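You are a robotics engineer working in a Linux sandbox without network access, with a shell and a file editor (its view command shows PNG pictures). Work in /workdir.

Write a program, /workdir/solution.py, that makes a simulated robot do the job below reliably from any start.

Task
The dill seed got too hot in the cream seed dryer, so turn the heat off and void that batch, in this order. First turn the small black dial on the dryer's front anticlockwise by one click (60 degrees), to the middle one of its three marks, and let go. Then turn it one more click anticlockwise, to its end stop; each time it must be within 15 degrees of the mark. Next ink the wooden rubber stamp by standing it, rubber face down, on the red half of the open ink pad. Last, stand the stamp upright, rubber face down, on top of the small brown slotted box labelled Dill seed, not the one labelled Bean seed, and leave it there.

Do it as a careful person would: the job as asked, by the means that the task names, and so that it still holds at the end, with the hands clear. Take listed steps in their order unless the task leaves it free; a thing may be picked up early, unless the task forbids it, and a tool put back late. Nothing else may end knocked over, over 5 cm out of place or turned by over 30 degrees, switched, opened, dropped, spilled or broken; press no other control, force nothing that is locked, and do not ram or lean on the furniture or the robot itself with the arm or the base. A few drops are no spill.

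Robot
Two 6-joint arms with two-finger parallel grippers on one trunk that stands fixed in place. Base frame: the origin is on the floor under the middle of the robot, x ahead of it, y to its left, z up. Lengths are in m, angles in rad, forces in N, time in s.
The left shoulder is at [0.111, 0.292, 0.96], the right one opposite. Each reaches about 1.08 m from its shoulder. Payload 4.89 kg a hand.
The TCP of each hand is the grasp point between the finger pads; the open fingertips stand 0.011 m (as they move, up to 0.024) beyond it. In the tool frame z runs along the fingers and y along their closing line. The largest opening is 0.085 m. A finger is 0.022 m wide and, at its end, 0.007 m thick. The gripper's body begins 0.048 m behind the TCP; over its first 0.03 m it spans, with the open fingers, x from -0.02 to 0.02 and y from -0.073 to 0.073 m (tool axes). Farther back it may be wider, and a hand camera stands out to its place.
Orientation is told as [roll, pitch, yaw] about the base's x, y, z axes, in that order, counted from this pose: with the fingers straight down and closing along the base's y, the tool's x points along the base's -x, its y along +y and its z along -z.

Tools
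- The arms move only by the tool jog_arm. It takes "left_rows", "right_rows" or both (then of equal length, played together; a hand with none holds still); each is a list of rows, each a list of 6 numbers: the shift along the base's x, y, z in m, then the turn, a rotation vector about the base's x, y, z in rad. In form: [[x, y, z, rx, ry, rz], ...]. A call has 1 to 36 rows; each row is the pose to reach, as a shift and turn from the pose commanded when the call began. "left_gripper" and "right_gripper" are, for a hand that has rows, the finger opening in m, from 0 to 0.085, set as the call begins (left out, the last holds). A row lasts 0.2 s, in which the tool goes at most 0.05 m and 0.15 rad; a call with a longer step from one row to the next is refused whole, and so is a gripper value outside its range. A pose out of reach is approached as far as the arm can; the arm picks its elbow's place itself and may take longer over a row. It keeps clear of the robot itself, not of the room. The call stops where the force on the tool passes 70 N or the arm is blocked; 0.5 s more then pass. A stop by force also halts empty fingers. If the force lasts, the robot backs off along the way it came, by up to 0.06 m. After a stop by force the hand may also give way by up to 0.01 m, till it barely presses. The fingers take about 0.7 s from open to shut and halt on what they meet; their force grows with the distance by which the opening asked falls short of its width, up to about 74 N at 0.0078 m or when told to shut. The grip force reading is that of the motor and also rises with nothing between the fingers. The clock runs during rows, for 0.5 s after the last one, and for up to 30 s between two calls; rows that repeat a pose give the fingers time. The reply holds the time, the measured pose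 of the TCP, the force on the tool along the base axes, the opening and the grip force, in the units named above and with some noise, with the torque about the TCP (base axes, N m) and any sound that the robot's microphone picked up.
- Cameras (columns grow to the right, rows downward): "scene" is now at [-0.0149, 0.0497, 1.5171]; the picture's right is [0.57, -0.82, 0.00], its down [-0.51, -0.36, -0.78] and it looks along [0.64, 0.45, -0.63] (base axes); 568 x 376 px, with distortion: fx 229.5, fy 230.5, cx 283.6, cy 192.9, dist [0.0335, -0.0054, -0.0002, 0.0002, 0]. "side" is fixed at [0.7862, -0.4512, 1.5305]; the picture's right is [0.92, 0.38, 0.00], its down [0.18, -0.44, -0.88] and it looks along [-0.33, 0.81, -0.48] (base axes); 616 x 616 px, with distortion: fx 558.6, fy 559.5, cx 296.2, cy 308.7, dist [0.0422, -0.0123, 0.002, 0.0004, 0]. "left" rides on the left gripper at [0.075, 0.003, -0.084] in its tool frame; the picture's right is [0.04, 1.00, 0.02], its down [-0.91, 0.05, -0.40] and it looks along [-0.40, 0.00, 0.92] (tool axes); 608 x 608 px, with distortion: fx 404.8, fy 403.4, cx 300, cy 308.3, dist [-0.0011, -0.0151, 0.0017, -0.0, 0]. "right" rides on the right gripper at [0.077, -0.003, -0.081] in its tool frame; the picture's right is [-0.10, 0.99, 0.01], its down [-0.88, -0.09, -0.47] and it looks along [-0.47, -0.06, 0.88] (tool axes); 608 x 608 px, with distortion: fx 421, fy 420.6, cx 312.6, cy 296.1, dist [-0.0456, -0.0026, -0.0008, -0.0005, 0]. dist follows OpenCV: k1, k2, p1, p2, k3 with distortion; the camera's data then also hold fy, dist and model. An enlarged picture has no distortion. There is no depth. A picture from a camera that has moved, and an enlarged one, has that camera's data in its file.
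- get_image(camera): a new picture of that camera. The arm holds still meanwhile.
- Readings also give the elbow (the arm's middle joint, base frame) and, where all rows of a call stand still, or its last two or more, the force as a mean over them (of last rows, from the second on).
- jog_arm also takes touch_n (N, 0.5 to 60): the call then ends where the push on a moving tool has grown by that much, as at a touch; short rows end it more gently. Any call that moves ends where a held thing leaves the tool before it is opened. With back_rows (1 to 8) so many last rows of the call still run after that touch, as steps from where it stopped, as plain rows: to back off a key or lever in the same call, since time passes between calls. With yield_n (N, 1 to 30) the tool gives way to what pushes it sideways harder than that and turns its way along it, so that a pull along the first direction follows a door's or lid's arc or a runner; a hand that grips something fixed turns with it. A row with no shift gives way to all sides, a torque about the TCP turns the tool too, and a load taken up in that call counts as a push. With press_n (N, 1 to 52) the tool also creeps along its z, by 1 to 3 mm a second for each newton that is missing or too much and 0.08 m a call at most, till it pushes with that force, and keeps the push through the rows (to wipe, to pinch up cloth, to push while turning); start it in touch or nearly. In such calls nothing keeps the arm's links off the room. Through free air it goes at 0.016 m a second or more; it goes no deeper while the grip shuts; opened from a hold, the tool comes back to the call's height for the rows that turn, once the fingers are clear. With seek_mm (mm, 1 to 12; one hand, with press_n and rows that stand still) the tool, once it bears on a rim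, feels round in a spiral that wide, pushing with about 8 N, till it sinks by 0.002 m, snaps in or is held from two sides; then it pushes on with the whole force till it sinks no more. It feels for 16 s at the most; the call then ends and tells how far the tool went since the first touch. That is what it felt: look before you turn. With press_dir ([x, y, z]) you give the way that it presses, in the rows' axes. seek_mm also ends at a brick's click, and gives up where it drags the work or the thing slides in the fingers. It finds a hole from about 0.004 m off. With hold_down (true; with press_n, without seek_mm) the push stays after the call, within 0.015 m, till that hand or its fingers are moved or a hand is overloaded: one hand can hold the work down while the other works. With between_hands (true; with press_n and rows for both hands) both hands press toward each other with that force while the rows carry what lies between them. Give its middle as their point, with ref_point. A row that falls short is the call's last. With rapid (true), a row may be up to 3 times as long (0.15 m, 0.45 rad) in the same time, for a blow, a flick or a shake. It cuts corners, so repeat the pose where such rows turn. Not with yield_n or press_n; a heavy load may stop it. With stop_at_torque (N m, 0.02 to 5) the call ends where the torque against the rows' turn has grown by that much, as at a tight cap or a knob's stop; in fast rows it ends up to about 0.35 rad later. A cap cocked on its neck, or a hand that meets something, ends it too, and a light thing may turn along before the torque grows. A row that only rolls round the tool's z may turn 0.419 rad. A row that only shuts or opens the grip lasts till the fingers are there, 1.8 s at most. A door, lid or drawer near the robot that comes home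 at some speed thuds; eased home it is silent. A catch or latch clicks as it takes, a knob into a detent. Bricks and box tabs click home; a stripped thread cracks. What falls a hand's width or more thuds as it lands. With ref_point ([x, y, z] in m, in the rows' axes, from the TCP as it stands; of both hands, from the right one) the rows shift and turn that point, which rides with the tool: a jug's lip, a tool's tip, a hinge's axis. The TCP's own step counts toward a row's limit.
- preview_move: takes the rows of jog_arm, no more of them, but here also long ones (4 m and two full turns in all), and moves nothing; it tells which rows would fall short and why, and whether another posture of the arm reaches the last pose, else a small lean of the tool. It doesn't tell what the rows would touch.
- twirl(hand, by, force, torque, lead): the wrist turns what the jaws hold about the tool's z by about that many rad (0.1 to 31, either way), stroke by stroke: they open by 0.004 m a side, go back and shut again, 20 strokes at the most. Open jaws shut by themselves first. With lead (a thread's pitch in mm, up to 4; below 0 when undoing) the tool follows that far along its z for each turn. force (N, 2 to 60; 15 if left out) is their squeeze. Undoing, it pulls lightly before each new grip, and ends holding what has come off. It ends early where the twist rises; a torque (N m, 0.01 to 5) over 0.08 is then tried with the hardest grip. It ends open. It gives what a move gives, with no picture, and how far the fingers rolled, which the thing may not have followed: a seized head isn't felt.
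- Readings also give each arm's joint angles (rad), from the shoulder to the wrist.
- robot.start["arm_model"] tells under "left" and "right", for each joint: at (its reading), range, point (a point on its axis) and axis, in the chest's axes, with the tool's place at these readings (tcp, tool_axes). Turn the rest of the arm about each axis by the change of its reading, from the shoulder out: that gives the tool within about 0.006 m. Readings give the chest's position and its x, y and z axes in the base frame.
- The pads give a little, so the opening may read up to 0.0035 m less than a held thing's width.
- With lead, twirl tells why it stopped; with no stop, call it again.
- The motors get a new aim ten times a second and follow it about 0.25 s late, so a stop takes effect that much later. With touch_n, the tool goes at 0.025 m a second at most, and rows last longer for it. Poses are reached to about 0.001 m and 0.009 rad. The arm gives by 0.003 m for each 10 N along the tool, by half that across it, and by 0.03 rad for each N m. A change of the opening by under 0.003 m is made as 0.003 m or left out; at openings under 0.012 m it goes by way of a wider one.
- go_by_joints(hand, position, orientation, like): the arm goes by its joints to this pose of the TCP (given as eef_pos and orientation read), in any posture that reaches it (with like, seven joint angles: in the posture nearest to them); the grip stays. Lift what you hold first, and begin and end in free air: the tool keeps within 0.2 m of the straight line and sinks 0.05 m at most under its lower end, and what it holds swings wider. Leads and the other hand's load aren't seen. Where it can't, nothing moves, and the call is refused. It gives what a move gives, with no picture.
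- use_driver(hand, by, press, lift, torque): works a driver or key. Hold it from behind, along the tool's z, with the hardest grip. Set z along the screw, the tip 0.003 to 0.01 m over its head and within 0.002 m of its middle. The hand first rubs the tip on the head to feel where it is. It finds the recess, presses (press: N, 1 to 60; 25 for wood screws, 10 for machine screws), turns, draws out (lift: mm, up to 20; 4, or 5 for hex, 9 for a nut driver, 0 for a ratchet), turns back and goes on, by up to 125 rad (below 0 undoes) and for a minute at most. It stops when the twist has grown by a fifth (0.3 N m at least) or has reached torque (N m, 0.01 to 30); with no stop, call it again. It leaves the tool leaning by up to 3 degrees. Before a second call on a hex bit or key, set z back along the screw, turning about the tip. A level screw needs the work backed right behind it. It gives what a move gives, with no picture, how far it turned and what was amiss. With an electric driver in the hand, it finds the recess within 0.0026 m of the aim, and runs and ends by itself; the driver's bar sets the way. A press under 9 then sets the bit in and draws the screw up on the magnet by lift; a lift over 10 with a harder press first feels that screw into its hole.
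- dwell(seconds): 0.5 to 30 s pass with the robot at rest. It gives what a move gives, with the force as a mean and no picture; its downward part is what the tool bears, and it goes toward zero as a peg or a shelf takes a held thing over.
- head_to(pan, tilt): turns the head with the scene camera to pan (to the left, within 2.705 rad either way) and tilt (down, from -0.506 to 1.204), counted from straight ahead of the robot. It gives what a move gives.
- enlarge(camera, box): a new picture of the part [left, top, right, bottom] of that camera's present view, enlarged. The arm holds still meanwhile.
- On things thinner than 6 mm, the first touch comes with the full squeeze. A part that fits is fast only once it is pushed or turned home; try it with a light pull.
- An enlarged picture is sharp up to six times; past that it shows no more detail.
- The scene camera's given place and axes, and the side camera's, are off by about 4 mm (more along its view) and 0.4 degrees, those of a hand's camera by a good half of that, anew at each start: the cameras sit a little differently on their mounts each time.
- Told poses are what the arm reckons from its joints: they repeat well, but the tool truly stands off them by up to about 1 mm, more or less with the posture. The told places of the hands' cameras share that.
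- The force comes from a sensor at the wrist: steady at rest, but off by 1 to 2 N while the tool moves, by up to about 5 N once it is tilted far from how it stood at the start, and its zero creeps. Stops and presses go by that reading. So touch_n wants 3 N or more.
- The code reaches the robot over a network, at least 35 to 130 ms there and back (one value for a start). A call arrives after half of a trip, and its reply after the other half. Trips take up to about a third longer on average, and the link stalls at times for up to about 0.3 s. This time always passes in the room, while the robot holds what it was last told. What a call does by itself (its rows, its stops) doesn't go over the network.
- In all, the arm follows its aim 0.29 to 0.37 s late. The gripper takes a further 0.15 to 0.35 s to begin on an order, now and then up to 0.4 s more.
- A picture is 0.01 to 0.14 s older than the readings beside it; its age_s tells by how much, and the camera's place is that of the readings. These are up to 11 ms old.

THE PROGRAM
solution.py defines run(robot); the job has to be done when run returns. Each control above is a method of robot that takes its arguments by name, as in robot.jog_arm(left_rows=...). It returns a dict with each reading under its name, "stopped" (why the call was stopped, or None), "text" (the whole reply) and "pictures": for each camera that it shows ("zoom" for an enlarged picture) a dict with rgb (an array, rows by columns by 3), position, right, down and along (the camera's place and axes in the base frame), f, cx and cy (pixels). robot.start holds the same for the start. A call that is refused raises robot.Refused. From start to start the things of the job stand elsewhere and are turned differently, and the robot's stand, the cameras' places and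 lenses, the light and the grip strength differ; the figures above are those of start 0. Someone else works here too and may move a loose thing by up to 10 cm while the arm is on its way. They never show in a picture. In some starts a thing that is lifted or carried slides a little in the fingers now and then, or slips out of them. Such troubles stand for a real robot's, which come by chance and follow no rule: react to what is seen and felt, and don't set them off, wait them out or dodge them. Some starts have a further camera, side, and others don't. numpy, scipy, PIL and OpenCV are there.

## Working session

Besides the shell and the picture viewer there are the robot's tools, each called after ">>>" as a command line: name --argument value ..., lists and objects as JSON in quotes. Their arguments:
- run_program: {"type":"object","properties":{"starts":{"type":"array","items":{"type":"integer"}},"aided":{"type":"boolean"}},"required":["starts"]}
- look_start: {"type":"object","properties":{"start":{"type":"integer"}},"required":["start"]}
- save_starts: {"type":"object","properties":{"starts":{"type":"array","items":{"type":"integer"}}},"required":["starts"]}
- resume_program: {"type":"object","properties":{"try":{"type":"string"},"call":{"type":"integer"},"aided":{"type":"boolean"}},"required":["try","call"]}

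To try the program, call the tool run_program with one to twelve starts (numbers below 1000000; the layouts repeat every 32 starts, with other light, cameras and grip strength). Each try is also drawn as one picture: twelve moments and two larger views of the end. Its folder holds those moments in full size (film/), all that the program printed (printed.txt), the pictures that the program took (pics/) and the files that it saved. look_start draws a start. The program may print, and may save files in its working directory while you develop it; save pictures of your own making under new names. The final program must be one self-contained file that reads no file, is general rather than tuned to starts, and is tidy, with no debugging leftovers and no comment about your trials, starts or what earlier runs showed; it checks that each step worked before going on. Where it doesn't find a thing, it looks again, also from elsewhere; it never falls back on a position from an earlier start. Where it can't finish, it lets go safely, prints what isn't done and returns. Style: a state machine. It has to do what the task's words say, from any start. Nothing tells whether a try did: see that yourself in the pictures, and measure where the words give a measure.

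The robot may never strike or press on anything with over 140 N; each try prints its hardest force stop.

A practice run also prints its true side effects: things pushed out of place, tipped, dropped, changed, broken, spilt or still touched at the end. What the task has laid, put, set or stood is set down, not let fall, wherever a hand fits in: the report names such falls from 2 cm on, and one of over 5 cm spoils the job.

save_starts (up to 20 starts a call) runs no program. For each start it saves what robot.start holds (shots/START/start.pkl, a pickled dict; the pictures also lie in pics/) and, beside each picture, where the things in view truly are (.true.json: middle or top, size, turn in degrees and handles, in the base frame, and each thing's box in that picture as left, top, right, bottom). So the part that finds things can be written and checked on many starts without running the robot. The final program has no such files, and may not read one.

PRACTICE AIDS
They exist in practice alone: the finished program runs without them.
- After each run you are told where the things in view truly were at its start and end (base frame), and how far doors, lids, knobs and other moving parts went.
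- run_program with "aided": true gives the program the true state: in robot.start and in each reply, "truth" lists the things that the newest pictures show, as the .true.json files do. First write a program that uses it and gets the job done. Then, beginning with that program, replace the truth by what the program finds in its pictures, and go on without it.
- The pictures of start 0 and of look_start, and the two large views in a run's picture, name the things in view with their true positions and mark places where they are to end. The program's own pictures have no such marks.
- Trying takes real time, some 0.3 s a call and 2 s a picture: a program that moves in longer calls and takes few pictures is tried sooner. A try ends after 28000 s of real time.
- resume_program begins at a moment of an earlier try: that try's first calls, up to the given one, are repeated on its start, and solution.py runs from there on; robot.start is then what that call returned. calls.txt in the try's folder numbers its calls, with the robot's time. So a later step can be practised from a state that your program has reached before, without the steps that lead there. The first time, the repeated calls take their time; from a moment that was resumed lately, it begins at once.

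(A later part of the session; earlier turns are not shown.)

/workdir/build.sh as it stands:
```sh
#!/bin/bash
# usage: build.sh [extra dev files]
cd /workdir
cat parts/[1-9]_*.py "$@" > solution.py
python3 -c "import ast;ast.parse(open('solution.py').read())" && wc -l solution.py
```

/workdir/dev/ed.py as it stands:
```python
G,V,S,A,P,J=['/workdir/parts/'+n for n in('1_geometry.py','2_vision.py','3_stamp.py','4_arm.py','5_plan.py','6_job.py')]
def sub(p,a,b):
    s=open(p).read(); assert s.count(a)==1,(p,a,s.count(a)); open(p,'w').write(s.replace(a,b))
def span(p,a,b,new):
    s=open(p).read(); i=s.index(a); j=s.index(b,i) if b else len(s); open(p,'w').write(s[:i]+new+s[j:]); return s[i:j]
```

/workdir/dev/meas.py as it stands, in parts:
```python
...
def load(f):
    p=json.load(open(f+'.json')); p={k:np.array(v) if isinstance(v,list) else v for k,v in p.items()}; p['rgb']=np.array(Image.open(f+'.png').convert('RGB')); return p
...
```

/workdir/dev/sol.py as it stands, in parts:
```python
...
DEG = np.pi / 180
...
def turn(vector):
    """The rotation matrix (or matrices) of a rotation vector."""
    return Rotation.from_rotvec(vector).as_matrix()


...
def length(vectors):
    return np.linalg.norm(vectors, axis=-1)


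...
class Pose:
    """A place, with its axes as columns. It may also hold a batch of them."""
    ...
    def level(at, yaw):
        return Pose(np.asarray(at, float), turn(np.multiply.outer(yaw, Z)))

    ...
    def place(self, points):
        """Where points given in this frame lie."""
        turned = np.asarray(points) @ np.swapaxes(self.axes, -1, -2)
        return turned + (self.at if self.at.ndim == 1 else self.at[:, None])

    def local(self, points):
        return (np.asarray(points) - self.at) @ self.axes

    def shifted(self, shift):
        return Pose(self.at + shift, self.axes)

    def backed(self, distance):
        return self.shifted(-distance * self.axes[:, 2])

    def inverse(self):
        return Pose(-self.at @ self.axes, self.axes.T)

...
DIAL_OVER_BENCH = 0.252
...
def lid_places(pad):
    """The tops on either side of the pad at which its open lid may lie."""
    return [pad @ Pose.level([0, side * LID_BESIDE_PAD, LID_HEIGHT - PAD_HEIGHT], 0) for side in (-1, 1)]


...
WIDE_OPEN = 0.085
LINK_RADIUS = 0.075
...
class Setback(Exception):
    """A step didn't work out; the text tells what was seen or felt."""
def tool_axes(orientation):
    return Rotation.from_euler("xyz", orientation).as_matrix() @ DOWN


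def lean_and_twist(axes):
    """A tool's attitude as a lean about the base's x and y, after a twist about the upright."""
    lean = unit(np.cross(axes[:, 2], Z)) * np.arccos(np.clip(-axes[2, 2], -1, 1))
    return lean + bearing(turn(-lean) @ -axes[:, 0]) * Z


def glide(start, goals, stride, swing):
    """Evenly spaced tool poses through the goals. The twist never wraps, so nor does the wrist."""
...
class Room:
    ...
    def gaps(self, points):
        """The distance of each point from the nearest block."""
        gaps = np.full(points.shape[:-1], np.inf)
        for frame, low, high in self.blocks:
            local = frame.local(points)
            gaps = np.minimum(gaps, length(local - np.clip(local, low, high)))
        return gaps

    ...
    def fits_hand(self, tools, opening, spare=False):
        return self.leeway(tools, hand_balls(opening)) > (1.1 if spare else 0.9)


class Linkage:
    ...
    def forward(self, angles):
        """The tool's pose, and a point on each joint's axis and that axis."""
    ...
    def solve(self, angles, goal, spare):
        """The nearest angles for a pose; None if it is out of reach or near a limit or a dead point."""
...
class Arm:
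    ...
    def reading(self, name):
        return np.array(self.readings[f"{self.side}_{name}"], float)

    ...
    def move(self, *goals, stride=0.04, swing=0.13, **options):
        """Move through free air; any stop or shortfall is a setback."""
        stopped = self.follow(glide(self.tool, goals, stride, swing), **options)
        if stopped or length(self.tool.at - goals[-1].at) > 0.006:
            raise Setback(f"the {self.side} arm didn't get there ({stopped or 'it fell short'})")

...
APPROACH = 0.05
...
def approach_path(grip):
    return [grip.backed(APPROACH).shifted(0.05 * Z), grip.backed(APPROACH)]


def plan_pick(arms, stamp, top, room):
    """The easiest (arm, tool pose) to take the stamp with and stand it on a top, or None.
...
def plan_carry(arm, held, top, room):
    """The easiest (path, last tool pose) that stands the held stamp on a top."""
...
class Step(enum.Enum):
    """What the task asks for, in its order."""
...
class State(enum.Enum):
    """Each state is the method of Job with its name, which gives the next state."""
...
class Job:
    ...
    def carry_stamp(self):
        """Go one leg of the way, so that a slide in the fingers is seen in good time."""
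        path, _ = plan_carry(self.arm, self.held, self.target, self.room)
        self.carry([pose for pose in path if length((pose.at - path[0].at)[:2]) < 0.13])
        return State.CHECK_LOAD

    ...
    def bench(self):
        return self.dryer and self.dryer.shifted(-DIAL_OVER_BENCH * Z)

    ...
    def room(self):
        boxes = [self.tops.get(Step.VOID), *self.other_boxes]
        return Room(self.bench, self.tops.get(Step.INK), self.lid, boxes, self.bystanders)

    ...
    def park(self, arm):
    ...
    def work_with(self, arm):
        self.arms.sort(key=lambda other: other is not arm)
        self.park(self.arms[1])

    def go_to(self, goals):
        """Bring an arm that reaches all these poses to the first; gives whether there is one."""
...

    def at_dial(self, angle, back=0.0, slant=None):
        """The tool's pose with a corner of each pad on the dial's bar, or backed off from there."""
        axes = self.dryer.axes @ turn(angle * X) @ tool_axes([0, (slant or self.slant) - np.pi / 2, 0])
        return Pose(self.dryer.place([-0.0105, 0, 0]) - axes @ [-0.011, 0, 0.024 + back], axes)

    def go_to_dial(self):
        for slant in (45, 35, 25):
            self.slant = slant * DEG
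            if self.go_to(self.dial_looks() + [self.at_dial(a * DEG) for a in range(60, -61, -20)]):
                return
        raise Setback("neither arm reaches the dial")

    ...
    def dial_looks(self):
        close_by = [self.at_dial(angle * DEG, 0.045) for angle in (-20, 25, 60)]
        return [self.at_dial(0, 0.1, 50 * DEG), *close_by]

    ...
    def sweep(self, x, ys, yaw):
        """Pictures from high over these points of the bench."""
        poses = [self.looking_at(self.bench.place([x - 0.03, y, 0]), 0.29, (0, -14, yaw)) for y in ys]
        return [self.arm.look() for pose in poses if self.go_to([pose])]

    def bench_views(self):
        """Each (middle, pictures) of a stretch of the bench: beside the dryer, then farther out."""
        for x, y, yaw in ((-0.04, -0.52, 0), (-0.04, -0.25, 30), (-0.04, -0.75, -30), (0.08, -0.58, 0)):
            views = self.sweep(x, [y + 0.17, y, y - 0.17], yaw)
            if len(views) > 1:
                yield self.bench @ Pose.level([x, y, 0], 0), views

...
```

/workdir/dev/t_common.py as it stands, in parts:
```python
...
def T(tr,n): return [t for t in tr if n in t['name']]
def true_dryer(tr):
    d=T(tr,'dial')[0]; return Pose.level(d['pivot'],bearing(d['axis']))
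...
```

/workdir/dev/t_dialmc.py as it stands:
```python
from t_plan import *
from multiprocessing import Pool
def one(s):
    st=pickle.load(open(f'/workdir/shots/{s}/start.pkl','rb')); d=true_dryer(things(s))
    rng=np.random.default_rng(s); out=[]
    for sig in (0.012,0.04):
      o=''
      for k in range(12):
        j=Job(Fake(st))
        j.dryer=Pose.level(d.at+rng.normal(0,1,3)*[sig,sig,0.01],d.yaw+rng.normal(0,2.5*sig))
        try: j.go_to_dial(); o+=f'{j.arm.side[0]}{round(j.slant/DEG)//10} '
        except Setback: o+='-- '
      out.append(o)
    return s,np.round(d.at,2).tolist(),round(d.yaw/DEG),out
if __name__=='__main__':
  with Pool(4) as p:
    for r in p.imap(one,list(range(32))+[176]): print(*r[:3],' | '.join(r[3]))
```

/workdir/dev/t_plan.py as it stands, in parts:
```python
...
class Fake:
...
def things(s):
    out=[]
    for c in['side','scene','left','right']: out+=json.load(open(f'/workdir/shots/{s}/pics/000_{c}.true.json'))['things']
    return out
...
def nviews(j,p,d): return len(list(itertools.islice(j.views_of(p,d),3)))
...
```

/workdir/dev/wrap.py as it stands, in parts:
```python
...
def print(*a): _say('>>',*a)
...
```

```bash
cd /workdir/dev && python3 - <<'E'
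from ed import *
sub(J,'''    def at_dial(self, angle, back=0.0, slant=None):
        """The tool's pose with a corner of each pad on the dial's bar, or backed off from there."""
        axes = self.dryer.axes @ turn(angle * X) @ tool_axes([0, (slant or self.slant) - np.pi / 2, 0])''','''    def at_dial(self, angle, back=0.0):
        """The tool's pose with a corner of each pad on the dial's bar, or backed off from there."""
        axes = self.dryer.axes @ turn(angle * X) @ tool_axes([0, self.slant - np.pi / 2, 0])''')
sub(J,'''        close_by = [self.at_dial(angle * DEG, 0.045) for angle in (-20, 25, 60)]
        return [self.at_dial(0, 0.1, 50 * DEG), *close_by]''','''        return [self.at_dial(0, 0.1)] + [self.at_dial(angle * DEG, 0.045) for angle in (-20, 25, 60)]''')
sub(J,'for slant in (45, 35, 25):','for slant in (45, 55, 35, 65, 25):')
E
OMP_NUM_THREADS=1 python3 t_slant.py; OMP_NUM_THREADS=1 python3 t_dialmc.py | grep -v "^[0-9]* .*] -\?[0-9]* \(l4 \)* | \(l4 \)*$"
```

```text
16 0.04 X 0.018/0.08/2.20 0.048/0.20/1.98 0.075/0.32/1.71 0.086/0.38/1.56 0.088/0.43/1.35
16 0 X X 0.025/0.13/1.98 0.057/0.24/1.71 0.071/0.30/1.56 0.083/0.35/1.35
16 -0.02 X X X 0.047/0.21/1.71 0.062/0.26/1.56 0.076/0.31/1.35
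16 -0.04 X X X 0.033/0.17/1.71 0.053/0.22/1.56 0.068/0.28/1.35
16 -0.07 X X X X 0.027/0.18/1.56 0.050/0.23/1.35
27 0.04 X X 0.032/0.24/1.98 0.061/0.36/1.71 0.072/0.41/1.56 0.081/0.47/1.35
27 0 X X X 0.042/0.28/1.71 0.057/0.33/1.56 0.069/0.39/1.35
27 -0.02 X X X 0.029/0.24/1.71 0.047/0.30/1.56 0.061/0.35/1.35
27 -0.04 X X X 0.003/-1.56/1.71 0.035/0.26/1.56 0.052/0.31/1.35
27 -0.07 X X X X X 0.036/0.26/1.35
19 0.04 X 0.025/0.22/2.20 0.050/0.32/1.98 0.068/0.44/1.71 0.075/0.50/1.56 0.080/0.56/1.35
19 0 X X 0.033/0.24/1.98 0.057/0.36/1.71 0.066/0.42/1.56 0.073/0.47/1.35
19 -0.02 X X 0.019/0.20/1.98 0.050/0.32/1.71 0.060/0.38/1.56 0.069/0.43/1.35
19 -0.04 X X X 0.041/0.28/1.71 0.054/0.33/1.56 0.064/0.39/1.35
19 -0.07 X X X 0.023/0.22/1.71 0.041/0.27/1.56 0.054/0.32/1.35
21 0.04 0.042/0.07/2.37 0.046/0.12/2.20 0.048/0.24/1.98 X X X
21 0 0.038/0.05/2.37 0.047/0.13/2.20 0.052/0.26/1.98 X X X
21 -0.02 0.036/0.04/2.37 0.048/0.14/2.20 0.054/0.27/1.98 0.001/-0.03/1.71 X X
21 -0.04 0.035/0.04/2.37 0.049/0.15/2.20 0.056/0.29/1.98 0.018/0.12/1.71 X X
21 -0.07 0.035/0.04/2.37 0.052/0.17/2.20 0.059/0.31/1.98 0.028/0.21/1.71 X X
   !unreachable left [ 241.8  672.  1293.4] [-2.  -0.9  0.   1.8  1.2  1.  -1.2]
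   !unreachable left [ 243.8  573.8 1345.3] [-1.6 -0.7  0.   1.5  1.   1.3 -1.2]
0 [0.32, 0.8, 1.11] 43 l4 l4 l4 l4 l4 l4 l4 l4 l4 l4 l4 l4  | l4 l4 l4 l4 l4 l5 l4 l4 l4 l4 l4 l5 
16 [0.26, 0.78, 1.11] 43 l4 l4 l5 l4 l4 l5 l5 l5 l4 l4 l4 l4  | -- l6 l5 l4 l6 l4 l4 l4 l5 l4 l4 l4 
19 [0.28, 0.85, 1.11] 45 l4 l4 l4 l4 l4 l4 -- l4 l4 l4 l4 l4  | l4 l4 l4 l4 l4 l4 l4 l5 l4 l5 l4 l4 
21 [0.81, -0.38, 1.12] -51 r4 r4 r4 r4 r4 r4 r4 r4 r4 r4 r4 r4  | r4 -- r4 r4 r3 r4 r4 r3 r4 r4 r4 r4 
27 [0.27, 0.78, 1.12] 42 l4 l4 l5 l5 l4 l5 l4 l5 l4 l4 l5 l4  | l4 l4 l4 l4 l4 l5 l6 l4 l6 l6 l5 l5 
30 [0.76, -0.27, 1.11] -45 l4 l4 l4 l4 l4 l4 l4 l4 l4 l4 l4 l4  | l4 l4 l3 l4 r4 l4 l4 l4 l4 l4 l4 l4 
31 [0.79, -0.24, 1.1] -41 l4 l4 l4 l4 l4 l4 l4 l4 l4 l4 l4 l4  | l4 l4 l4 l4 r4 l4 l4 l4 l4 l4 l4 l4 
176 [0.26, 0.78, 1.11] 43 l4 l5 l5 l5 l5 l5 l4 l5 l4 l4 l4 l5  | l6 l5 l6 l4 l4 l6 l4 l5 l4 l4 l5 l4 
```

```bash
cd /workdir/dev && cat > t_21.py <<'E'
from t_plan import *
np.set_printoptions(precision=2)
def why(self, goals, room, opening=WIDE_OPEN, spare=False):
    poses = glide(self.tool, goals, 0.04, 0.3)
    if not room.fits_hand(poses, opening, spare): return 'hand'
    angles = self.reading("joint angles")[self.linkage.used]
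    for i,pose in enumerate(poses):
        a = self.linkage.solve(angles, pose, spare)
        if a is None:
            tool, points, axes = self.linkage.forward(angles)
            jac=np.hstack([np.cross(axes, tool.at - points), 0.3 * axes]).T
            return 'ik',i-len(poses),angles,round(np.linalg.svd(jac)[1][-1],3)
        angles=a
        joints = self.linkage.forward(angles)[1][2:5]
        if room.gaps(np.linspace(joints[:-1], joints[1:], 6)).min() < LINK_RADIUS: return 'link',i-len(poses)
    return True,angles
for s in (21,6,31):
  st=pickle.load(open(f'/workdir/shots/{s}/start.pkl','rb')); d=true_dryer(things(s))
  rng=np.random.default_rng(s); bad=0; cnt={}
  for k in range(60):
    j=Job(Fake(st)); sig=0.04
    dd=rng.normal(0,1,3)*[sig,sig,0.01]; dy=rng.normal(0,2.5*sig)
    j.dryer=Pose.level(d.at+dd,d.yaw+dy)
    try: j.go_to_dial(); key=f'{j.arm.side[0]}{round(j.slant/DEG)}'
    except Setback:
        bad+=1; key='--'; print(s,dd,round(dy/DEG))
        if bad<3:
          for slant in (45,35,25):
            j.slant=slant*DEG
            for arm in j.arms: print('   ',slant,arm.side,why(arm,j.dial_looks()+[j.at_dial(a*DEG) for a in range(60,-61,-20)],j.room))
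    cnt[key]=cnt.get(key,0)+1
  print(s,cnt)
E
OMP_NUM_THREADS=1 python3 t_21.py
```

```text
21 [ 0.06 -0.05  0.01] -10
    45 left ('ik', -28, array([ 0.61,  0.79,  0.39,  1.65,  1.36, -0.02]), np.float64(0.047))
    45 right ('ik', -2, array([0.12, 0.99, 0.31, 1.03, 2.54, 1.02]), np.float64(0.032))
    35 left ('ik', -25, array([ 0.57,  0.97,  0.35,  2.07,  1.22, -0.2 ]), np.float64(0.045))
    35 right ('ik', -1, array([0.15, 0.89, 0.61, 1.19, 2.75, 0.93]), np.float64(0.045))
    25 left ('ik', -23, array([ 0.54,  1.17,  0.24,  2.49,  1.11, -0.23]), np.float64(0.037))
    25 right ('ik', -1, array([0.16, 0.77, 0.98, 1.8 , 2.87, 0.61]), np.float64(0.043))
21 [0.03 0.07 0.  ] -5
    45 left ('ik', -22, array([ 0.47,  1.03,  0.26,  1.97,  1.11, -0.25]), np.float64(0.034))
    45 right ('ik', -2, array([0.27, 0.99, 0.32, 0.96, 2.53, 1.12]), np.float64(0.033))
    35 left ('ik', -4, array([ 0.47,  1.18,  0.23,  2.28,  0.98, -0.03]), np.float64(0.034))
    35 right ('ik', -1, array([0.3 , 0.91, 0.57, 1.04, 2.73, 1.07]), np.float64(0.045))
    25 left ('ik', -1, array([0.43, 1.24, 0.32, 2.73, 0.74, 0.61]), np.float64(0.049))
    25 right ('ik', -1, array([0.31, 0.77, 0.95, 1.55, 2.86, 0.83]), np.float64(0.042))
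21 {'r45': 50, 'r35': 7, 'l45': 1, '--': 2}
6 {'l45': 55, 'r45': 4, 'r35': 1}
31 {'l45': 54, 'r45': 6}
```

```bash
cd /workdir/dev && python3 - <<'E'
from ed import *
sub(J,'for slant in (45, 55, 35, 65, 25):','for slant in (45, 55, 35, 65, 25, 10):')
E
OMP_NUM_THREADS=1 python3 t_21.py
cat > slant.py <<'E'


# ---- development: only the dial, at a forced slant
def _go(self):
    order=[(65,55),(55,),(35,),(25,35),(10,25,35),(45,55)][int(self.robot.start['left_eef_pos'][0]*1e4)%6]
    for slant in order+(45,55):
        self.slant = slant * DEG
        if self.go_to(self.dial_looks() + [self.at_dial(a * DEG) for a in range(60, -61, -20)]):
            print('slant',slant,self.arm.side); return
    raise Setback("neither arm reaches the dial")
Job.go_to_dial=_go
Job.survey_bench=lambda self: State.END
E
python3 - <<'E'
import pickle
for s in list(range(32))+[176,59,91]:
    st=pickle.load(open(f'/workdir/shots/{s}/start.pkl','rb')); print(s,[65,55,35,25,10,45][int(st['left_eef_pos'][0]*1e4)%6],end='; ')
E
```

```text
21 [ 0.06 -0.05  0.01] -10
    45 left ('ik', -28, array([ 0.61,  0.79,  0.39,  1.65,  1.36, -0.02]), np.float64(0.047))
    45 right ('ik', -2, array([0.12, 0.99, 0.31, 1.03, 2.54, 1.02]), np.float64(0.032))
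    35 left ('ik', -25, array([ 0.57,  0.97,  0.35,  2.07,  1.22, -0.2 ]), np.float64(0.045))
    35 right ('ik', -1, array([0.15, 0.89, 0.61, 1.19, 2.75, 0.93]), np.float64(0.045))
    25 left ('ik', -23, array([ 0.54,  1.17,  0.24,  2.49,  1.11, -0.23]), np.float64(0.037))
    25 right ('ik', -1, array([0.16, 0.77, 0.98, 1.8 , 2.87, 0.61]), np.float64(0.043))
21 {'r45': 50, 'r35': 7, 'l45': 1, '--': 1, 'l10': 1}
6 {'l45': 55, 'r45': 4, 'r35': 1}
31 {'l45': 54, 'r45': 6}
0 45; 1 10; 2 55; 3 65; 4 55; 5 35; 6 45; 7 55; 8 55; 9 55; 10 55; 11 25; 12 65; 13 65; 14 45; 15 65; 16 25; 17 65; 18 45; 19 35; 20 55; 21 55; 22 65; 23 55; 24 10; 25 55; 26 25; 27 10; 28 55; 29 10; 30 55; 31 65; 176 45; 59 25; 91 35; 
```

```bash
cd /workdir && ./build.sh dev/wrap.py dev/slant.py
```

```text
1703 solution.py
```

>>> run_program --starts '[1,24,3,17,2,27,5,11,26,176]' --aided true

```text
start 1: the program ran to its end; ended at 57 s after 27 calls; force stops 0; side effects: none; picture: runs/033_start1/film.png
truly, at the start (base frame, m): seed dryer heat dial middle [0.702, 0.489, 1.119], turned to 60.0 degrees (shut -60.0, open 60.0); rubber stamp middle [0.724, 0.007, 0.906], turned -166.0 degrees; ink pad top [0.685, -0.184, 0.881], turned -74.0 degrees; seed drying box middle [0.649, 0.275, 0.882], turned 30.0 degrees
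truly, at the end (base frame, m): seed dryer heat dial middle [0.702, 0.489, 1.119], turned to -59.8 degrees (shut -60.0, open 60.0); rubber stamp middle [0.724, 0.007, 0.906], turned -166.0 degrees; ink pad top [0.685, -0.184, 0.881], turned -74.0 degrees; seed drying box middle [0.649, 0.275, 0.882], turned 30.0 degrees
truly, parts that move: seed dryer heat dial turns from -60 (shut) to 60 (open) degrees: 60 at the start, -59.8 to 60 on the way, -59.8 at the end; seed dryer door turns from 0 (shut) to 100 (open) degrees: 0 at the start, 0 to 0 on the way, 0 at the end; seed dryer start key slides from 0 (shut) to 3 (open) mm: -0 at the start, -0 to -0 on the way, -0 at the end
slant 10 left
Not done: ink the stamp on the pad; stand the stamp on the Dill seed box. cpu 8

start 24: the program ran to its end; ended at 61 s after 27 calls; force stops 0; side effects: none; picture: runs/033_start24/film.png
truly, at the start (base frame, m): seed dryer heat dial middle [0.711, 0.36, 1.111], turned to 60.0 degrees (shut -60.0, open 60.0); rubber stamp middle [0.613, -0.269, 0.898], turned 143.0 degrees; ink pad top [0.683, -0.383, 0.873], turned -73.0 degrees; seed drying box middle [0.64, -0.097, 0.874], turned -114.0 degrees
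truly, at the end (base frame, m): seed dryer heat dial middle [0.711, 0.36, 1.111], turned to -59.9 degrees (shut -60.0, open 60.0); rubber stamp middle [0.613, -0.269, 0.898], turned 143.0 degrees; ink pad top [0.683, -0.383, 0.873], turned -73.0 degrees; seed drying box middle [0.64, -0.097, 0.874], turned -114.0 degrees
truly, parts that move: seed dryer heat dial turns from -60 (shut) to 60 (open) degrees: 60 at the start, -59.9 to 60 on the way, -59.9 at the end; seed dryer door turns from 0 (shut) to 100 (open) degrees: 0 at the start, 0 to 0 on the way, 0 at the end; seed dryer start key slides from 0 (shut) to 3 (open) mm: -0 at the start, -0 to -0 on the way, -0 at the end
slant 10 left
Not done: ink the stamp on the pad; stand the stamp on the Dill seed box. cpu 9

start 3: the program ran to its end; ended at 60 s after 27 calls; force stops 0; side effects: none; picture: runs/033_start3/film.png
truly, at the start (base frame, m): seed dryer heat dial middle [0.736, 0.337, 1.106], turned to 60.0 degrees (shut -60.0, open 60.0); rubber stamp middle [0.726, -0.213, 0.893], turned 90.0 degrees; ink pad top [0.707, -0.415, 0.868], turned -16.0 degrees; seed drying box middle [0.722, -0.108, 0.869], turned -15.0 degrees
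truly, at the end (base frame, m): seed dryer heat dial middle [0.736, 0.337, 1.106], turned to -59.6 degrees (shut -60.0, open 60.0); rubber stamp middle [0.726, -0.213, 0.893], turned 90.0 degrees; ink pad top [0.707, -0.415, 0.868], turned -16.0 degrees; seed drying box middle [0.722, -0.108, 0.869], turned -15.0 degrees
truly, parts that move: seed dryer heat dial turns from -60 (shut) to 60 (open) degrees: 60 at the start, -59.6 to 60 on the way, -59.6 at the end; seed dryer start key slides from 0 (shut) to 3 (open) mm: -0 at the start, -0 to -0 on the way, -0 at the end; seed dryer door turns from 0 (shut) to 100 (open) degrees: 0 at the start, 0 to 0 on the way, 0 at the end
slant 65 left
Not done: ink the stamp on the pad; stand the stamp on the Dill seed box. cpu 9

start 17: the program ran to its end; ended at 56 s after 27 calls; force stops 0; side effects: none; picture: runs/033_start17/film.png
truly, at the start (base frame, m): seed dryer heat dial middle [0.388, 0.773, 1.105], turned to 60.0 degrees (shut -60.0, open 60.0); rubber stamp middle [0.662, 0.263, 0.892], turned 115.0 degrees; ink pad top [0.8, 0.178, 0.867], turned -60.0 degrees; seed drying box middle [0.608, 0.392, 0.868], turned -137.0 degrees; seed dryer start key middle [0.523, 0.618, 1.105], slid to -0.0 (shut 0.0, open 0.003); flashlight middle [0.433, 0.635, 0.958], turned 39.0 degrees; seed dryer door middle [0.468, 0.7, 0.966], turned to 0.0 degrees (shut 0.0, open 100.0)
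truly, at the end (base frame, m): seed dryer heat dial middle [0.388, 0.773, 1.105], turned to -59.3 degrees (shut -60.0, open 60.0); rubber stamp middle [0.662, 0.263, 0.892], turned 115.0 degrees; ink pad top [0.8, 0.178, 0.867], turned -60.0 degrees; seed drying box middle [0.608, 0.392, 0.868], turned -137.0 degrees; seed dryer start key middle [0.523, 0.619, 1.105], slid to -0.0 (shut 0.0, open 0.003); flashlight middle [0.433, 0.635, 0.958], turned 39.0 degrees; seed dryer door middle [0.468, 0.7, 0.966], turned to 0.0 degrees (shut 0.0, open 100.0); seed dryer middle [0.571, 0.788, 0.996], turned -51.0 degrees
truly, parts that move: seed dryer heat dial turns from -60 (shut) to 60 (open) degrees: 60 at the start, -59.3 to 60 on the way, -59.3 at the end; seed dryer start key slides from 0 (shut) to 3 (open) mm: -0 at the start, -0 to -0 on the way, -0 at the end; seed dryer door turns from 0 (shut) to 100 (open) degrees: 0 at the start, 0 to 0 on the way, 0 at the end
slant 65 left
Not done: ink the stamp on the pad; stand the stamp on the Dill seed box. cpu 9

start 2: the program ran to its end; ended at 56 s after 27 calls; force stops 0; side effects: none; picture: runs/033_start2/film.png
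truly, at the start (base frame, m): seed dryer heat dial middle [0.73, 0.362, 1.107], turned to 60.0 degrees (shut -60.0, open 60.0); rubber stamp middle [0.627, -0.219, 0.894], turned 50.0 degrees; ink pad top [0.7, -0.349, 0.869], turned 88.0 degrees; seed drying box middle [0.678, -0.069, 0.87], turned -179.0 degrees; seed dryer start key middle [0.737, 0.157, 1.107], slid to -0.0 (shut 0.0, open 0.003)
truly, at the end (base frame, m): seed dryer heat dial middle [0.73, 0.362, 1.107], turned to -60.0 degrees (shut -60.0, open 60.0); rubber stamp middle [0.627, -0.219, 0.894], turned 50.0 degrees; ink pad top [0.7, -0.349, 0.869], turned 88.0 degrees; seed drying box middle [0.678, -0.069, 0.87], turned -179.0 degrees
truly, parts that move: seed dryer heat dial turns from -60 (shut) to 60 (open) degrees: 60 at the start, -60 to 60 on the way, -60 at the end; seed dryer start key slides from 0 (shut) to 3 (open) mm: -0 at the start, -0 to -0 on the way, -0 at the end; seed dryer door turns from 0 (shut) to 100 (open) degrees: 0 at the start, 0 to 0 on the way, 0 at the end
slant 55 left
Not done: ink the stamp on the pad; stand the stamp on the Dill seed box. cpu 9

start 27: the program ran to its end; ended at 60 s after 27 calls; force stops 0; side effects: none; picture: runs/033_start27/film.png
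truly, at the start (base frame, m): seed dryer heat dial middle [0.265, 0.779, 1.119], turned to 60.0 degrees (shut -60.0, open 60.0); rubber stamp middle [0.609, 0.349, 0.906], turned 56.0 degrees; ink pad top [0.685, 0.22, 0.881], turned 116.0 degrees; seed drying box middle [0.523, 0.388, 0.882], turned 23.0 degrees; seed dryer start key middle [0.406, 0.63, 1.119], slid to -0.0 (shut 0.0, open 0.003)
truly, at the end (base frame, m): seed dryer heat dial middle [0.265, 0.779, 1.119], turned to -59.7 degrees (shut -60.0, open 60.0); rubber stamp middle [0.609, 0.349, 0.906], turned 56.0 degrees; ink pad top [0.685, 0.22, 0.881], turned 116.0 degrees; seed drying box middle [0.523, 0.388, 0.882], turned 23.0 degrees; seed dryer start key middle [0.406, 0.63, 1.119], slid to -0.0 (shut 0.0, open 0.003); seed dryer door middle [0.348, 0.709, 0.979], turned to 0.0 degrees (shut 0.0, open 100.0); seed dryer middle [0.448, 0.801, 1.009], turned -48.0 degrees; seed drying box middle [0.425, 0.486, 0.882], turned -48.0 degrees
truly, parts that move: seed dryer heat dial turns from -60 (shut) to 60 (open) degrees: 60 at the start, -59.7 to 60 on the way, -59.7 at the end; seed dryer start key slides from 0 (shut) to 3 (open) mm: -0 at the start, -0 to -0 on the way, -0 at the end; seed dryer door turns from 0 (shut) to 100 (open) degrees: 0 at the start, 0 to 0 on the way, 0 at the end
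slant 45 left
Not done: ink the stamp on the pad; stand the stamp on the Dill seed box. cpu 9

start 5: the program ran to its end; ended at 58 s after 27 calls; force stops 0; side effects: none; picture: runs/033_start5/film.png
truly, at the start (base frame, m): seed dryer heat dial middle [0.824, -0.187, 1.102], turned to 60.0 degrees (shut -60.0, open 60.0); rubber stamp middle [0.424, -0.582, 0.889], turned 71.0 degrees; ink pad top [0.328, -0.717, 0.864], turned -41.0 degrees; seed drying box middle [0.492, -0.469, 0.865], turned 153.0 degrees
truly, at the end (base frame, m): seed dryer heat dial middle [0.824, -0.187, 1.102], turned to -59.7 degrees (shut -60.0, open 60.0); rubber stamp middle [0.424, -0.582, 0.889], turned 71.0 degrees; ink pad top [0.328, -0.717, 0.864], turned -41.0 degrees; seed drying box middle [0.492, -0.469, 0.865], turned 153.0 degrees; seed dryer start key middle [0.692, -0.344, 1.102], slid to -0.0 (shut 0.0, open 0.003)
truly, parts that move: seed dryer heat dial turns from -60 (shut) to 60 (open) degrees: 60 at the start, -59.7 to 60 on the way, -59.7 at the end; seed dryer start key slides from 0 (shut) to 3 (open) mm: -0 at the start, -0 to -0 on the way, -0 at the end; seed dryer door turns from 0 (shut) to 100 (open) degrees: 0 at the start, 0 to 0 on the way, 0 at the end
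slant 35 left
Not done: ink the stamp on the pad; stand the stamp on the Dill seed box. cpu 8

start 11: the program ran to its end; ended at 67 s after 30 calls; force stops 0; side effects: none; picture: runs/033_start11/film.png
truly, at the start (base frame, m): seed dryer heat dial middle [0.73, 0.426, 1.121], turned to 60.0 degrees (shut -60.0, open 60.0); rubber stamp middle [0.736, -0.155, 0.908], turned -8.0 degrees; ink pad top [0.71, -0.347, 0.883], turned 30.0 degrees; seed drying box middle [0.681, -0.032, 0.884], turned 103.0 degrees; seed dryer start key middle [0.743, 0.221, 1.121], slid to -0.0 (shut 0.0, open 0.003)
truly, at the end (base frame, m): seed dryer heat dial middle [0.73, 0.426, 1.121], turned to -60.0 degrees (shut -60.0, open 60.0); rubber stamp middle [0.736, -0.155, 0.908], turned -8.0 degrees; ink pad top [0.71, -0.347, 0.883], turned 30.0 degrees; seed drying box middle [0.681, -0.032, 0.884], turned 103.0 degrees
truly, parts that move: seed dryer heat dial turns from -60 (shut) to 60 (open) degrees: 60 at the start, -60 to 60 on the way, -60 at the end; seed dryer start key slides from 0 (shut) to 3 (open) mm: -0 at the start, -0 to -0 on the way, -0 at the end; seed dryer door turns from 0 (shut) to 100 (open) degrees: 0 at the start, 0 to 0 on the way, 0 at the end
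slant 25 left
Not done: ink the stamp on the pad; stand the stamp on the Dill seed box. cpu 10

start 26: the program ran to its end; ended at 58 s after 27 calls; force stops 0; side effects: none; picture: runs/033_start26/film.png
truly, at the start (base frame, m): seed dryer heat dial middle [0.736, 0.365, 1.109], turned to 60.0 degrees (shut -60.0, open 60.0); rubber stamp middle [0.665, -0.198, 0.896], turned -25.0 degrees; ink pad top [0.699, -0.329, 0.871], turned -139.0 degrees; seed drying box middle [0.709, -0.078, 0.872], turned -171.0 degrees
truly, at the end (base frame, m): seed dryer heat dial middle [0.736, 0.365, 1.109], turned to -60.0 degrees (shut -60.0, open 60.0); rubber stamp middle [0.665, -0.198, 0.896], turned -25.0 degrees; ink pad top [0.699, -0.329, 0.871], turned -139.0 degrees; seed drying box middle [0.709, -0.078, 0.872], turned -171.0 degrees
truly, parts that move: seed dryer heat dial turns from -60 (shut) to 60 (open) degrees: 60 at the start, -60 to 60 on the way, -60 at the end; seed dryer start key slides from 0 (shut) to 3 (open) mm: -0 at the start, -0 to -0 on the way, -0 at the end; seed dryer door turns from 0 (shut) to 100 (open) degrees: 0 at the start, 0 to 0 on the way, 0 at the end
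slant 25 left
Not done: ink the stamp on the pad; stand the stamp on the Dill seed box. cpu 9

start 176: the program ran to its end; ended at 58 s after 27 calls; force stops 0; side effects: none; picture: runs/033_start176/film.png
truly, at the start (base frame, m): seed dryer heat dial middle [0.252, 0.777, 1.108], turned to 60.0 degrees (shut -60.0, open 60.0); rubber stamp middle [0.631, 0.35, 0.895], turned 35.0 degrees; ink pad top [0.677, 0.177, 0.87], turned 41.0 degrees; seed drying box middle [0.546, 0.41, 0.871], turned -73.0 degrees; seed dryer start key middle [0.395, 0.63, 1.108], slid to -0.0 (shut 0.0, open 0.003); seed dryer door middle [0.336, 0.708, 0.968], turned to 0.0 degrees (shut 0.0, open 100.0); seed drying box middle [0.416, 0.486, 0.871], turned -47.0 degrees
truly, at the end (base frame, m): seed dryer heat dial middle [0.252, 0.777, 1.108], turned to -59.5 degrees (shut -60.0, open 60.0); rubber stamp middle [0.631, 0.35, 0.895], turned 35.0 degrees; ink pad top [0.677, 0.177, 0.87], turned 41.0 degrees; seed drying box middle [0.546, 0.41, 0.871], turned -73.0 degrees; seed dryer start key middle [0.395, 0.63, 1.108], slid to -0.0 (shut 0.0, open 0.003); seed dryer door middle [0.336, 0.708, 0.968], turned to 0.0 degrees (shut 0.0, open 100.0); seed dryer middle [0.434, 0.802, 0.998], turned -47.0 degrees; seed drying box middle [0.416, 0.486, 0.871], turned -47.0 degrees
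truly, parts that move: seed dryer heat dial turns from -60 (shut) to 60 (open) degrees: 60 at the start, -59.5 to 60 on the way, -59.5 at the end; seed dryer start key slides from 0 (shut) to 3 (open) mm: -0 at the start, -0 to -0 on the way, -0 at the end; seed dryer door turns from 0 (shut) to 100 (open) degrees: 0 at the start, 0 to 0 on the way, 0 at the end
slant 55 left
Not done: ink the stamp on the pad; stand the stamp on the Dill seed box. cpu 9
```

```bash
cd /workdir && for s in 1 3 17 176 11 27; do echo == $s; grep -v "^[A-Z_]* #" runs/033_start$s/trace.txt | cut -c1-90 | tr -s ' ' | tr '\n' '|'; echo; done
```

```text
== 1
 find_panel #1 (0.72, [-7.1, 2.7, 6.1]) 0.9s|>> slant 10 left| camera_offset #4 ([-2.1, -0.1, 2.5], 0.84) 0.6s| fit_dial #10 (0.78, [-1.6, 0.0, -1.8]) 2.2s| read_dial #10 (62, 0.94, 60.0) 0.2s| fit_dial #10 (0.81, [0.1, -0.2, -1.2]) 2.8s| read_dial #11 (62, 0.93, 60.0) 0.2s| heard: click| read_dial #18 (0, 0.94, 0.9) 0.3s|>> Done: turn the dial to its middle mark.| heard: click| read_dial #25 (-56, 0.93, -59.8) 0.2s|>> Done: turn the dial to its end stop.|>> Not done: ink the stamp on the pad; stand the stamp on the Dill seed box.|
== 3
 find_panel #1 (0.91, [-6.7, 1.0, 1.5]) 1.0s|>> slant 65 left| camera_offset #4 ([0.5, -1.7, -4.7], 0.85) 0.7s| fit_dial #10 (0.54, [-0.4, -0.2, -0.6]) 2.4s| read_dial #10 (60, 0.96, 60.0) 0.2s| fit_dial #10 (0.63, [0.4, -0.6, -0.7]) 2.9s| read_dial #11 (60, 0.95, 60.0) 0.2s| heard: click| read_dial #18 (2, 0.96, 0.5) 0.2s|>> Done: turn the dial to its middle mark.| heard: click| read_dial #25 (-60, 0.95, -59.6) 0.2s|>> Done: turn the dial to its end stop.|>> Not done: ink the stamp on the pad; stand the stamp on the Dill seed box.|
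== 17
 find_panel #1 (0.7, [0.4, 3.2, 0.2]) 1.7s|>> slant 65 left| camera_offset #4 ([0.3, -1.1, 0.8], 0.8) 0.6s| fit_dial #10 (0.57, [0.1, 0.9, -0.2]) 2.4s| read_dial #10 (62, 0.89, 60.0) 0.2s| fit_dial #10 (0.66, [0.4, 0.2, 0.2]) 2.8s| read_dial #11 (60, 0.97, 60.0) 0.2s| heard: click| read_dial #18 (0, 0.97, 0.7) 0.3s|>> Done: turn the dial to its middle mark.| heard: click| read_dial #25 (-58, 0.96, -59.3) 0.2s|>> Done: turn the dial to its end stop.|>> Not done: ink the stamp on the pad; stand the stamp on the Dill seed box.|
== 176
 find_panel #1 (0.87, [-11.0, 6.6, 7.1]) 0.8s|>> slant 55 left| camera_offset #4 ([1.9, 1.5, 0.4], 0.78) 0.8s| fit_dial #10 (0.59, [-2.4, 0.1, -0.7]) 2.5s| read_dial #10 (60, 0.96, 60.0) 0.3s| fit_dial #10 (0.69, [-1.2, -0.3, -0.4]) 3.0s| read_dial #11 (60, 0.97, 60.0) 0.3s| heard: click| read_dial #18 (2, 0.97, 0.3) 0.3s|>> Done: turn the dial to its middle mark.| heard: click| read_dial #25 (-60, 0.95, -59.5) 0.2s|>> Done: turn the dial to its end stop.|>> Not done: ink the stamp on the pad; stand the stamp on the Dill seed box.|
== 11
 find_panel #1 (0.51, [321.1, -257.9, 393.9]) 1.0s| camera_offset #3 ([0.7, 0.2, -2.8], 0.78) 0.8s| find_panel #4 (0.9, [-0.8, 1.8, -2.5]) 1.1s|>> slant 25 left| fit_dial #13 (0.71, [-2.4, 0.7, -1.3]) 2.5s| read_dial #13 (60, 0.95, 60.0) 0.2s| fit_dial #13 (0.78, [-2.1, 0.5, -1.0]) 3.0s| read_dial #14 (62, 0.96, 60.0) 0.2s| heard: click| read_dial #21 (2, 0.96, 0.5) 0.2s|>> Done: turn the dial to its middle mark.| heard: click| read_dial #28 (-54, 0.89, -60.0) 0.2s|>> Done: turn the dial to its end stop.|>> Not done: ink the stamp on the pad; stand the stamp on the Dill seed box.|
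== 27
 find_panel #1 (0.84, [-4.3, -0.3, -1.4]) 0.8s|>> slant 45 left| camera_offset #4 ([-1.7, 2.2, 1.8], 0.7) 0.7s| fit_dial #10 (0.63, [-3.6, 0.6, -0.7]) 2.5s| read_dial #10 (58, 0.94, 60.0) 0.2s| fit_dial #10 (0.72, [-2.5, 0.1, -0.2]) 3.1s| read_dial #11 (60, 0.98, 60.0) 0.3s| heard: click| read_dial #18 (0, 0.98, 0.3) 0.3s|>> Done: turn the dial to its middle mark.| heard: click| read_dial #25 (-58, 0.95, -59.7) 0.2s|>> Done: turn the dial to its end stop.|>> Not done: ink the stamp on the pad; stand the stamp on the Dill seed box.|
```

```bash
cd /workdir/dev && cat > t_mc2.py <<'E'
from t_plan import *
from multiprocessing import Pool
import io,contextlib
def legs(j):
    n=nviews(j,j.stamp.at*[1,1,0]+(j.bench.at[2]+0.05)*Z,0.15)
    if n<2: raise Setback('stamp views')
    plan=plan_pick(j.arms,j.stamp,j.target,j.room)
    if plan is None: raise Setback('no pick')
    arm,grip=plan; j.work_with(arm); arm.move(*approach_path(grip),grip,opening=0.031)
    j.held=arm.tool.inverse()@j.stamp; j.has_load=lambda: True
    for k in range(12):
        j.carry_stamp()
        if j.way_to_go<0.03: break
    else: raise Setback('legs')
    path,end=plan_carry(arm,j.held,j.target,j.room); arm.move(*path,end,end.backed(APPROACH)); j.stamp=end@j.held; j.held=None
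    return f'{arm.side[0]}{length(lean_and_twist(grip.axes)[:2])/DEG:.0f}'
def one(seed):
    rng=np.random.default_rng(seed); s=seed%32
    st=pickle.load(open(f'/workdir/shots/{s}/start.pkl','rb')); tr=things(s); tr2=things(int(rng.integers(32)))
    j=Job(Fake(st)); d=true_dryer(tr); d2=true_dryer(tr2)
    c=d.place([0,-0.4,0]); M=Pose.level(c+rng.normal(0,1,3)*[0.02,0.02,0.005],rng.normal(0,0.04))@Pose.level(-c,0)
    j.dryer=M@d; M=j.dryer@d2.inverse(); b2=d2.shifted(-DIAL_OVER_BENCH*Z)
    p=T(tr2,'pad')[0]; pad=M@Pose.level(p['top'],p['yaw']*DEG)
    b=[b for b in T(tr2,'drying box') if abs(b2.local(b['centre'])[1]+0.325)>0.01][0]; box=M@Pose.level(np.array(b['centre'])+0.015*Z,b['yaw']*DEG)
    p=T(tr2,'stamp')[0]; stamp=M@Pose.level(np.array(p['handles'][0])+0.0015*Z,p['yaw']*DEG)
    bean=j.bench@Pose.level([-0.086,-0.325,0.03],-90*DEG)
    th=[pad,box,stamp]; k=int(rng.integers(3))
    for _ in range(100):
        a=rng.uniform(0,7); new=th[k].shifted(rng.uniform(0.03,0.1)*np.array([np.cos(a),np.sin(a),0]))
        x=j.bench.local(new.at)[0]
        if -0.16<x<0.03 and all(length((new.at-o.at)[:2])>0.1 for o in th+[bean] if o is not th[k]): th[k]=new; break
    pad,box,stamp=th; out=[]; buf=io.StringIO()
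    for a in j.arms: a.look=lambda a=a: a.side[0]
    try:
      with contextlib.redirect_stdout(buf):
        j.go_to_dial(); j.arm.move(*j.dial_looks()); j.arm.move(*[j.at_dial(a*DEG) for a in range(60,-61,-10)],j.at_dial(-60*DEG,0.04)); j.park(j.arm)
        j.work_with(min(j.arms, key=lambda arm: length(arm.rest.at - j.bench.place([0, -0.58, 0]))))
        out.append(''.join(next(j.bench_views())[1]))
        j.stamp=stamp; j.tops[Step.INK]=pad; j.other_boxes=[box,bean]; j.todo=j.todo[2:]
        ys = j.bench.local([thing.at for thing in (pad, j.stamp, *j.other_boxes)])[:, 1]
        v=j.sweep(-0.04, np.arange(ys.min() - 0.13, ys.max() + 0.1, 0.08), 0); out.append(''.join(v))
        if len(v)<4: raise Setback('sweep')
        j.lid=lid_places(pad)[1]
        n=nviews(j,box.at,0.2),nviews(j,bean.at,0.2); out.append(n)
        if min(n)<1: raise Setback('label views')
        j.tops[Step.VOID]=j.other_boxes.pop(0)
        for _ in range(2): out.append(legs(j)); j.todo.pop(0)
        if nviews(j,j.stamp.at*[1,1,0]+(j.bench.at[2]+0.05)*Z,0.15)<2: raise Setback('last views')
        j.park(j.arm); res='ok'
    except Setback as e: res='SETBACK '+str(e)
    return res,seed,s,out,(j.bench.local([t.at for t in th])[:,:2]*1000).round().astype(int).tolist(),buf.getvalue()
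if __name__=='__main__':
  with Pool(2) as p:
    n=0
    for r in p.imap_unordered(one,range(int(sys.argv[1]),int(sys.argv[2]))):
        n+=1
        if r[0]!='ok' or len(sys.argv)>3: print(*r,flush=True)
    print(n,'done')
E
time OMP_NUM_THREADS=1 timeout 560 python3 t_mc2.py 0 192
```

```text
SETBACK the right arm didn't get there (it fell short) 53 21 [] [[2, -796], [-97, -453], [-131, -624]]    !unreachable right [ 795.1 -301.1 1134.1] [0.2 0.9 0.  0.5 0.7 2.7 1.1]

SETBACK no pick 49 17 ['lll', 'lllllllll', (3, 3), 'l0'] [[-106, -666], [-21, -206], [-44, -481]] 
SETBACK no pick 69 5 ['rrr', 'rrrrrrrrr', (3, 3), 'r0'] [[-106, -666], [-20, -191], [-44, -481]] 
192 done
real	2m51.996s
user	5m40.561s
sys	0m0.235s
```

```bash
cd /workdir && for s in 67 163; do echo == $s; grep -v "stop:" runs/031_start$s/trace.txt | tr -s ' ' | cut -c1-130 | head -24; done
```

```text
== 67
 camera_offset #3 ([1.9, 0.1, -2.6], 0.83) 0.7s
0 0.005 0.0309 35.3 [ 0.8 -0.4 -4.8] | 0.0309 36.5 [ 0.3 -1.2 -4.1] 1 [ 1.1 -0.1 -1. ]
1 0.018 0.0319 53.0 [ 0.4 -0.9 -19.2] | 0.0319 53.0 [ 0.7 -0.6 -19.1] 1 [ 0.8 -0.8 -0.5]
2 0.005 0.0309 35.9 [ 0.1 -0.2 -5. ] | 0.0309 36.4 [-0.8 -0.5 -4.8] 1 [ 0.6 -0.1 0. ]
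3 0.018 0.0315 42.0 [ 0. -1.3 -19.4] | 0.0313 40.5 [-0.3 -0.8 1. ] 0 [0.7 0.2 0.2]
4 0.005 0.0309 38.6 [ 0.1 -1.1 -5.3] | 0.0309 38.4 [ 0.9 -0.9 -5.3] 1 [ 1.4 -0.7 -0.3]
5 0.018 0.0319 52.5 [ 0.5 -1.1 -18.4] | 0.0319 52.1 [ 0.6 -0.8 -18.7] 1 [ 0.7 0.5 -0.7]
6 0.005 0.0309 35.6 [-0.3 -1.1 -5.5] | 0.0309 35.0 [-0.4 -0.6 -5.1] 0 [ 0.2 0. -0.4]
7 0.018 0.0328 50.6 [ 0. -1.1 -18.1] | 0.0328 51.3 [ 0.1 -0.8 -17.9] 1 [ 0.8 -0.1 -0.5]
8 0.005 0.0309 38.8 [-0.1 -1.1 -4.4] | 0.0309 39.8 [ 0.1 -1. -3.6] 1 [ 0.7 -0.3 0.4]
9 0.018 0.0319 50.8 [ 0.4 -0.4 -19. ] | 0.0313 36.9 [ 0.1 -0.9 5.4] 0 [ 1.7 -0.2 -0.1]
10 0.005 0.0309 35.1 [-0.5 -0.9 -4.7] | 0.0309 35.6 [-0.1 -1.1 -4.5] 0 [ 1.3 -0.4 -0.9]
11 0.018 0.0319 51.2 [ 0.3 -1.3 -18.6] | 0.0319 50.6 [ -0.3 -1. -18.6] 1 [ 1.4 -0.7 -0.8]
12 0.005 0.0309 40.6 [ 0.4 -0.6 -4.7] | 0.0309 40.0 [ 0.5 -0.5 -4.7] 1 [ 1.2 0.3 -0.1]
13 0.018 0.0319 50.7 [ -1.1 -0.4 -18. ] | 0.0319 51.0 [ -0.8 -1.2 -19.2] 1 [ 0.9 0.4 -0.4]
14 0.005 0.0309 35.2 [ 0.2 -0.7 -5. ] | 0.0309 35.5 [ 0.6 -0.6 -4.7] 0 [ 0.6 -1. -1.1]
15 0.018 0.0319 51.5 [ 0.2 -1.1 -18.1] | 0.0319 52.1 [ 0.1 -0.9 -19. ] 0 [ 0.4 -0.9 -0.4]
16 0.005 0.0309 35.8 [ 0.5 -1. -4.4] | 0.0309 35.3 [ 0.7 -0.7 -3.4] 0 [ 0.5 -0.2 -0.4]
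17 0.018 0.0319 50.5 [ 0.1 -0.5 -18.4] | 0.0319 50.6 [ 0.6 -0.8 -18.5] 0 [ 1.1 0.6 -0.2]
18 0.005 0.0309 35.6 [ 0.2 -0.9 -4.7] | 0.0309 36.1 [ 0.5 -0.7 -4.3] 1 [ 0.6 -0.4 -0.8]
19 0.018 0.0323 51.0 [ -0.3 -0.5 -18. ] | 0.0313 39.2 [ 0. -0.6 -1.3] 1 [ 1. -0.4 -1.1]
20 0.005 0.0309 40.1 [ 0.2 -0.9 -5.2] | 0.0309 40.4 [-0.9 -0.2 -4.8] 1 [ 0.8 -0.3 -0.3]
21 0.018 0.0323 59.0 [ -0.3 -0.3 -17.6] | 0.0309 42.9 [-0.7 -0.4 8.8] 0 [ 0.9 -0.5 -0.4]
22 0.005 0.0309 39.8 [ 0.2 -1.1 -5.1] | 0.0309 39.5 [-0.4 -0.8 -4.7] 1 [ 1.3 -0.9 -0.8]
== 163
 camera_offset #3 ([4.5, 1.9, -4.0], 0.86) 0.8s
0 0.005 0.0307 23.0 [-0.3 0.3 -5.1] | 0.0307 22.8 [-1.4 0.6 -4.7] 1 [ 0.5 -0.6 -0.4]
1 0.018 0.0323 33.5 [ 0.1 0.1 -18.9] | 0.0301 17.4 [ 4.4 0.4 21.7] 0 [ 0.1 -0.9 -0.3]
2 0.005 X 0.0307 28.5 [ 0.1 0.5 -5. ] | 0.0269 0.1 [ 2.7 3.6 34.5] 0 [ 0.1 -0.6 0.3]
3 0.018 0.032 37.7 [ 0.5 0.8 -18.4] | 0.032 36.9 [ 0.1 1. -18.6] 1 [-1.2 -0.4 -0.3]
4 0.005 0.0307 22.2 [ 0.2 0.5 -5.3] | 0.0307 22.5 [ 0.6 0.7 -4.7] 0 [-0.3 0.1 -0.5]
5 0.018 0.032 27.7 [ -0.2 0.7 -19.1] | 0.032 28.6 [ -0.3 0.6 -18.8] 0 [-0.6 -0.2 -0.7]
6 0.005 0.0307 23.1 [ 0. 0. -4.4] | 0.0307 22.3 [-0. 0.2 -4.1] 0 [-0.3 -0.3 -0.2]
7 0.018 0.032 31.3 [ 0.1 0.3 -18.5] | 0.032 31.0 [ 0.1 0.3 -18.6] 0 [-0.1 -0.3 -0.2]
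8 0.005 0.0307 22.8 [-0.2 0.4 -4.8] | 0.0307 23.2 [ 0. -0.1 -4.8] 1 [ 0.1 -0.3 -0.3]
9 0.018 0.0317 25.1 [ 0.1 0.1 -18.8] | 0.0317 26.1 [ 1. 0.8 -18.6] 0 [-0.5 -0.4 -0.3]
10 0.005 0.0307 27.6 [-0.2 0.7 -4.6] | 0.0307 27.9 [ 0.7 -0. -4.5] 0 [ 0. -0.3 -0.1]
11 0.018 0.032 31.1 [ -0.5 0.3 -18.5] | 0.032 31.1 [ 0.2 -0. -19.1] 0 [-0.4 -0.6 -0.3]
12 0.005 0.0307 23.5 [ 0.1 0.2 -4.9] | 0.0307 22.4 [-0.2 0.1 -4.3] 0 [-0.2 -0.7 -0.3]
13 0.018 0.032 31.3 [ -0.4 0.6 -18.5] | 0.0312 28.8 [-0.3 0.8 6.1] 0 [0.3 0. 0.2]
14 0.005 0.0307 22.4 [-0.8 0.7 -4.8] | 0.0307 22.1 [ 0.1 0.2 -4.6] 0 [-0.2 0. -0.2]
15 0.018 0.0317 30.6 [ 0.5 0.5 -19.2] | 0.0307 27.8 [ 0.5 0.4 -20.2] 0 [ 0.1 -0.3 0. ]
16 0.005 0.0307 28.0 [-0.2 0.5 -5.2] | 0.0307 28.3 [ 0.6 0.2 -4.3] 0 [ 0.1 -0.3 0.3]
17 0.018 0.0323 31.5 [ 0.5 0.7 -18.1] | 0.0301 21.1 [ 4. 0.5 21.8] 0 [-0.2 -0.4 0.3]
18 0.005 0.0307 28.3 [ 0.3 0.9 -4.5] | 0.0307 28.8 [-0.1 0.7 -4.4] 0 [ 0.2 -0.3 -0.2]
19 0.018 0.032 31.2 [ 0.3 0.5 -18.2] | 0.032 31.7 [ 0.6 0.7 -18.6] 1 [-0.2 -0.3 -0.4]
20 0.005 0.0307 22.2 [ 0.3 -0.2 -5.2] | 0.0307 21.9 [ 0.2 -0.1 -4.9] 1 [-0.7 0.5 -0.1]
21 0.018 0.032 33.6 [ -0. 0.7 -18.3] | 0.0307 28.5 [ 0.1 0.5 -19.8] 0 [-0.5 0.6 0. ]
22 0.005 0.0307 28.9 [-0. 0.8 -4.7] | 0.0307 28.9 [ 0.2 0.9 -4.8] 1 [ 0.3 -1.3 -0.3]
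```

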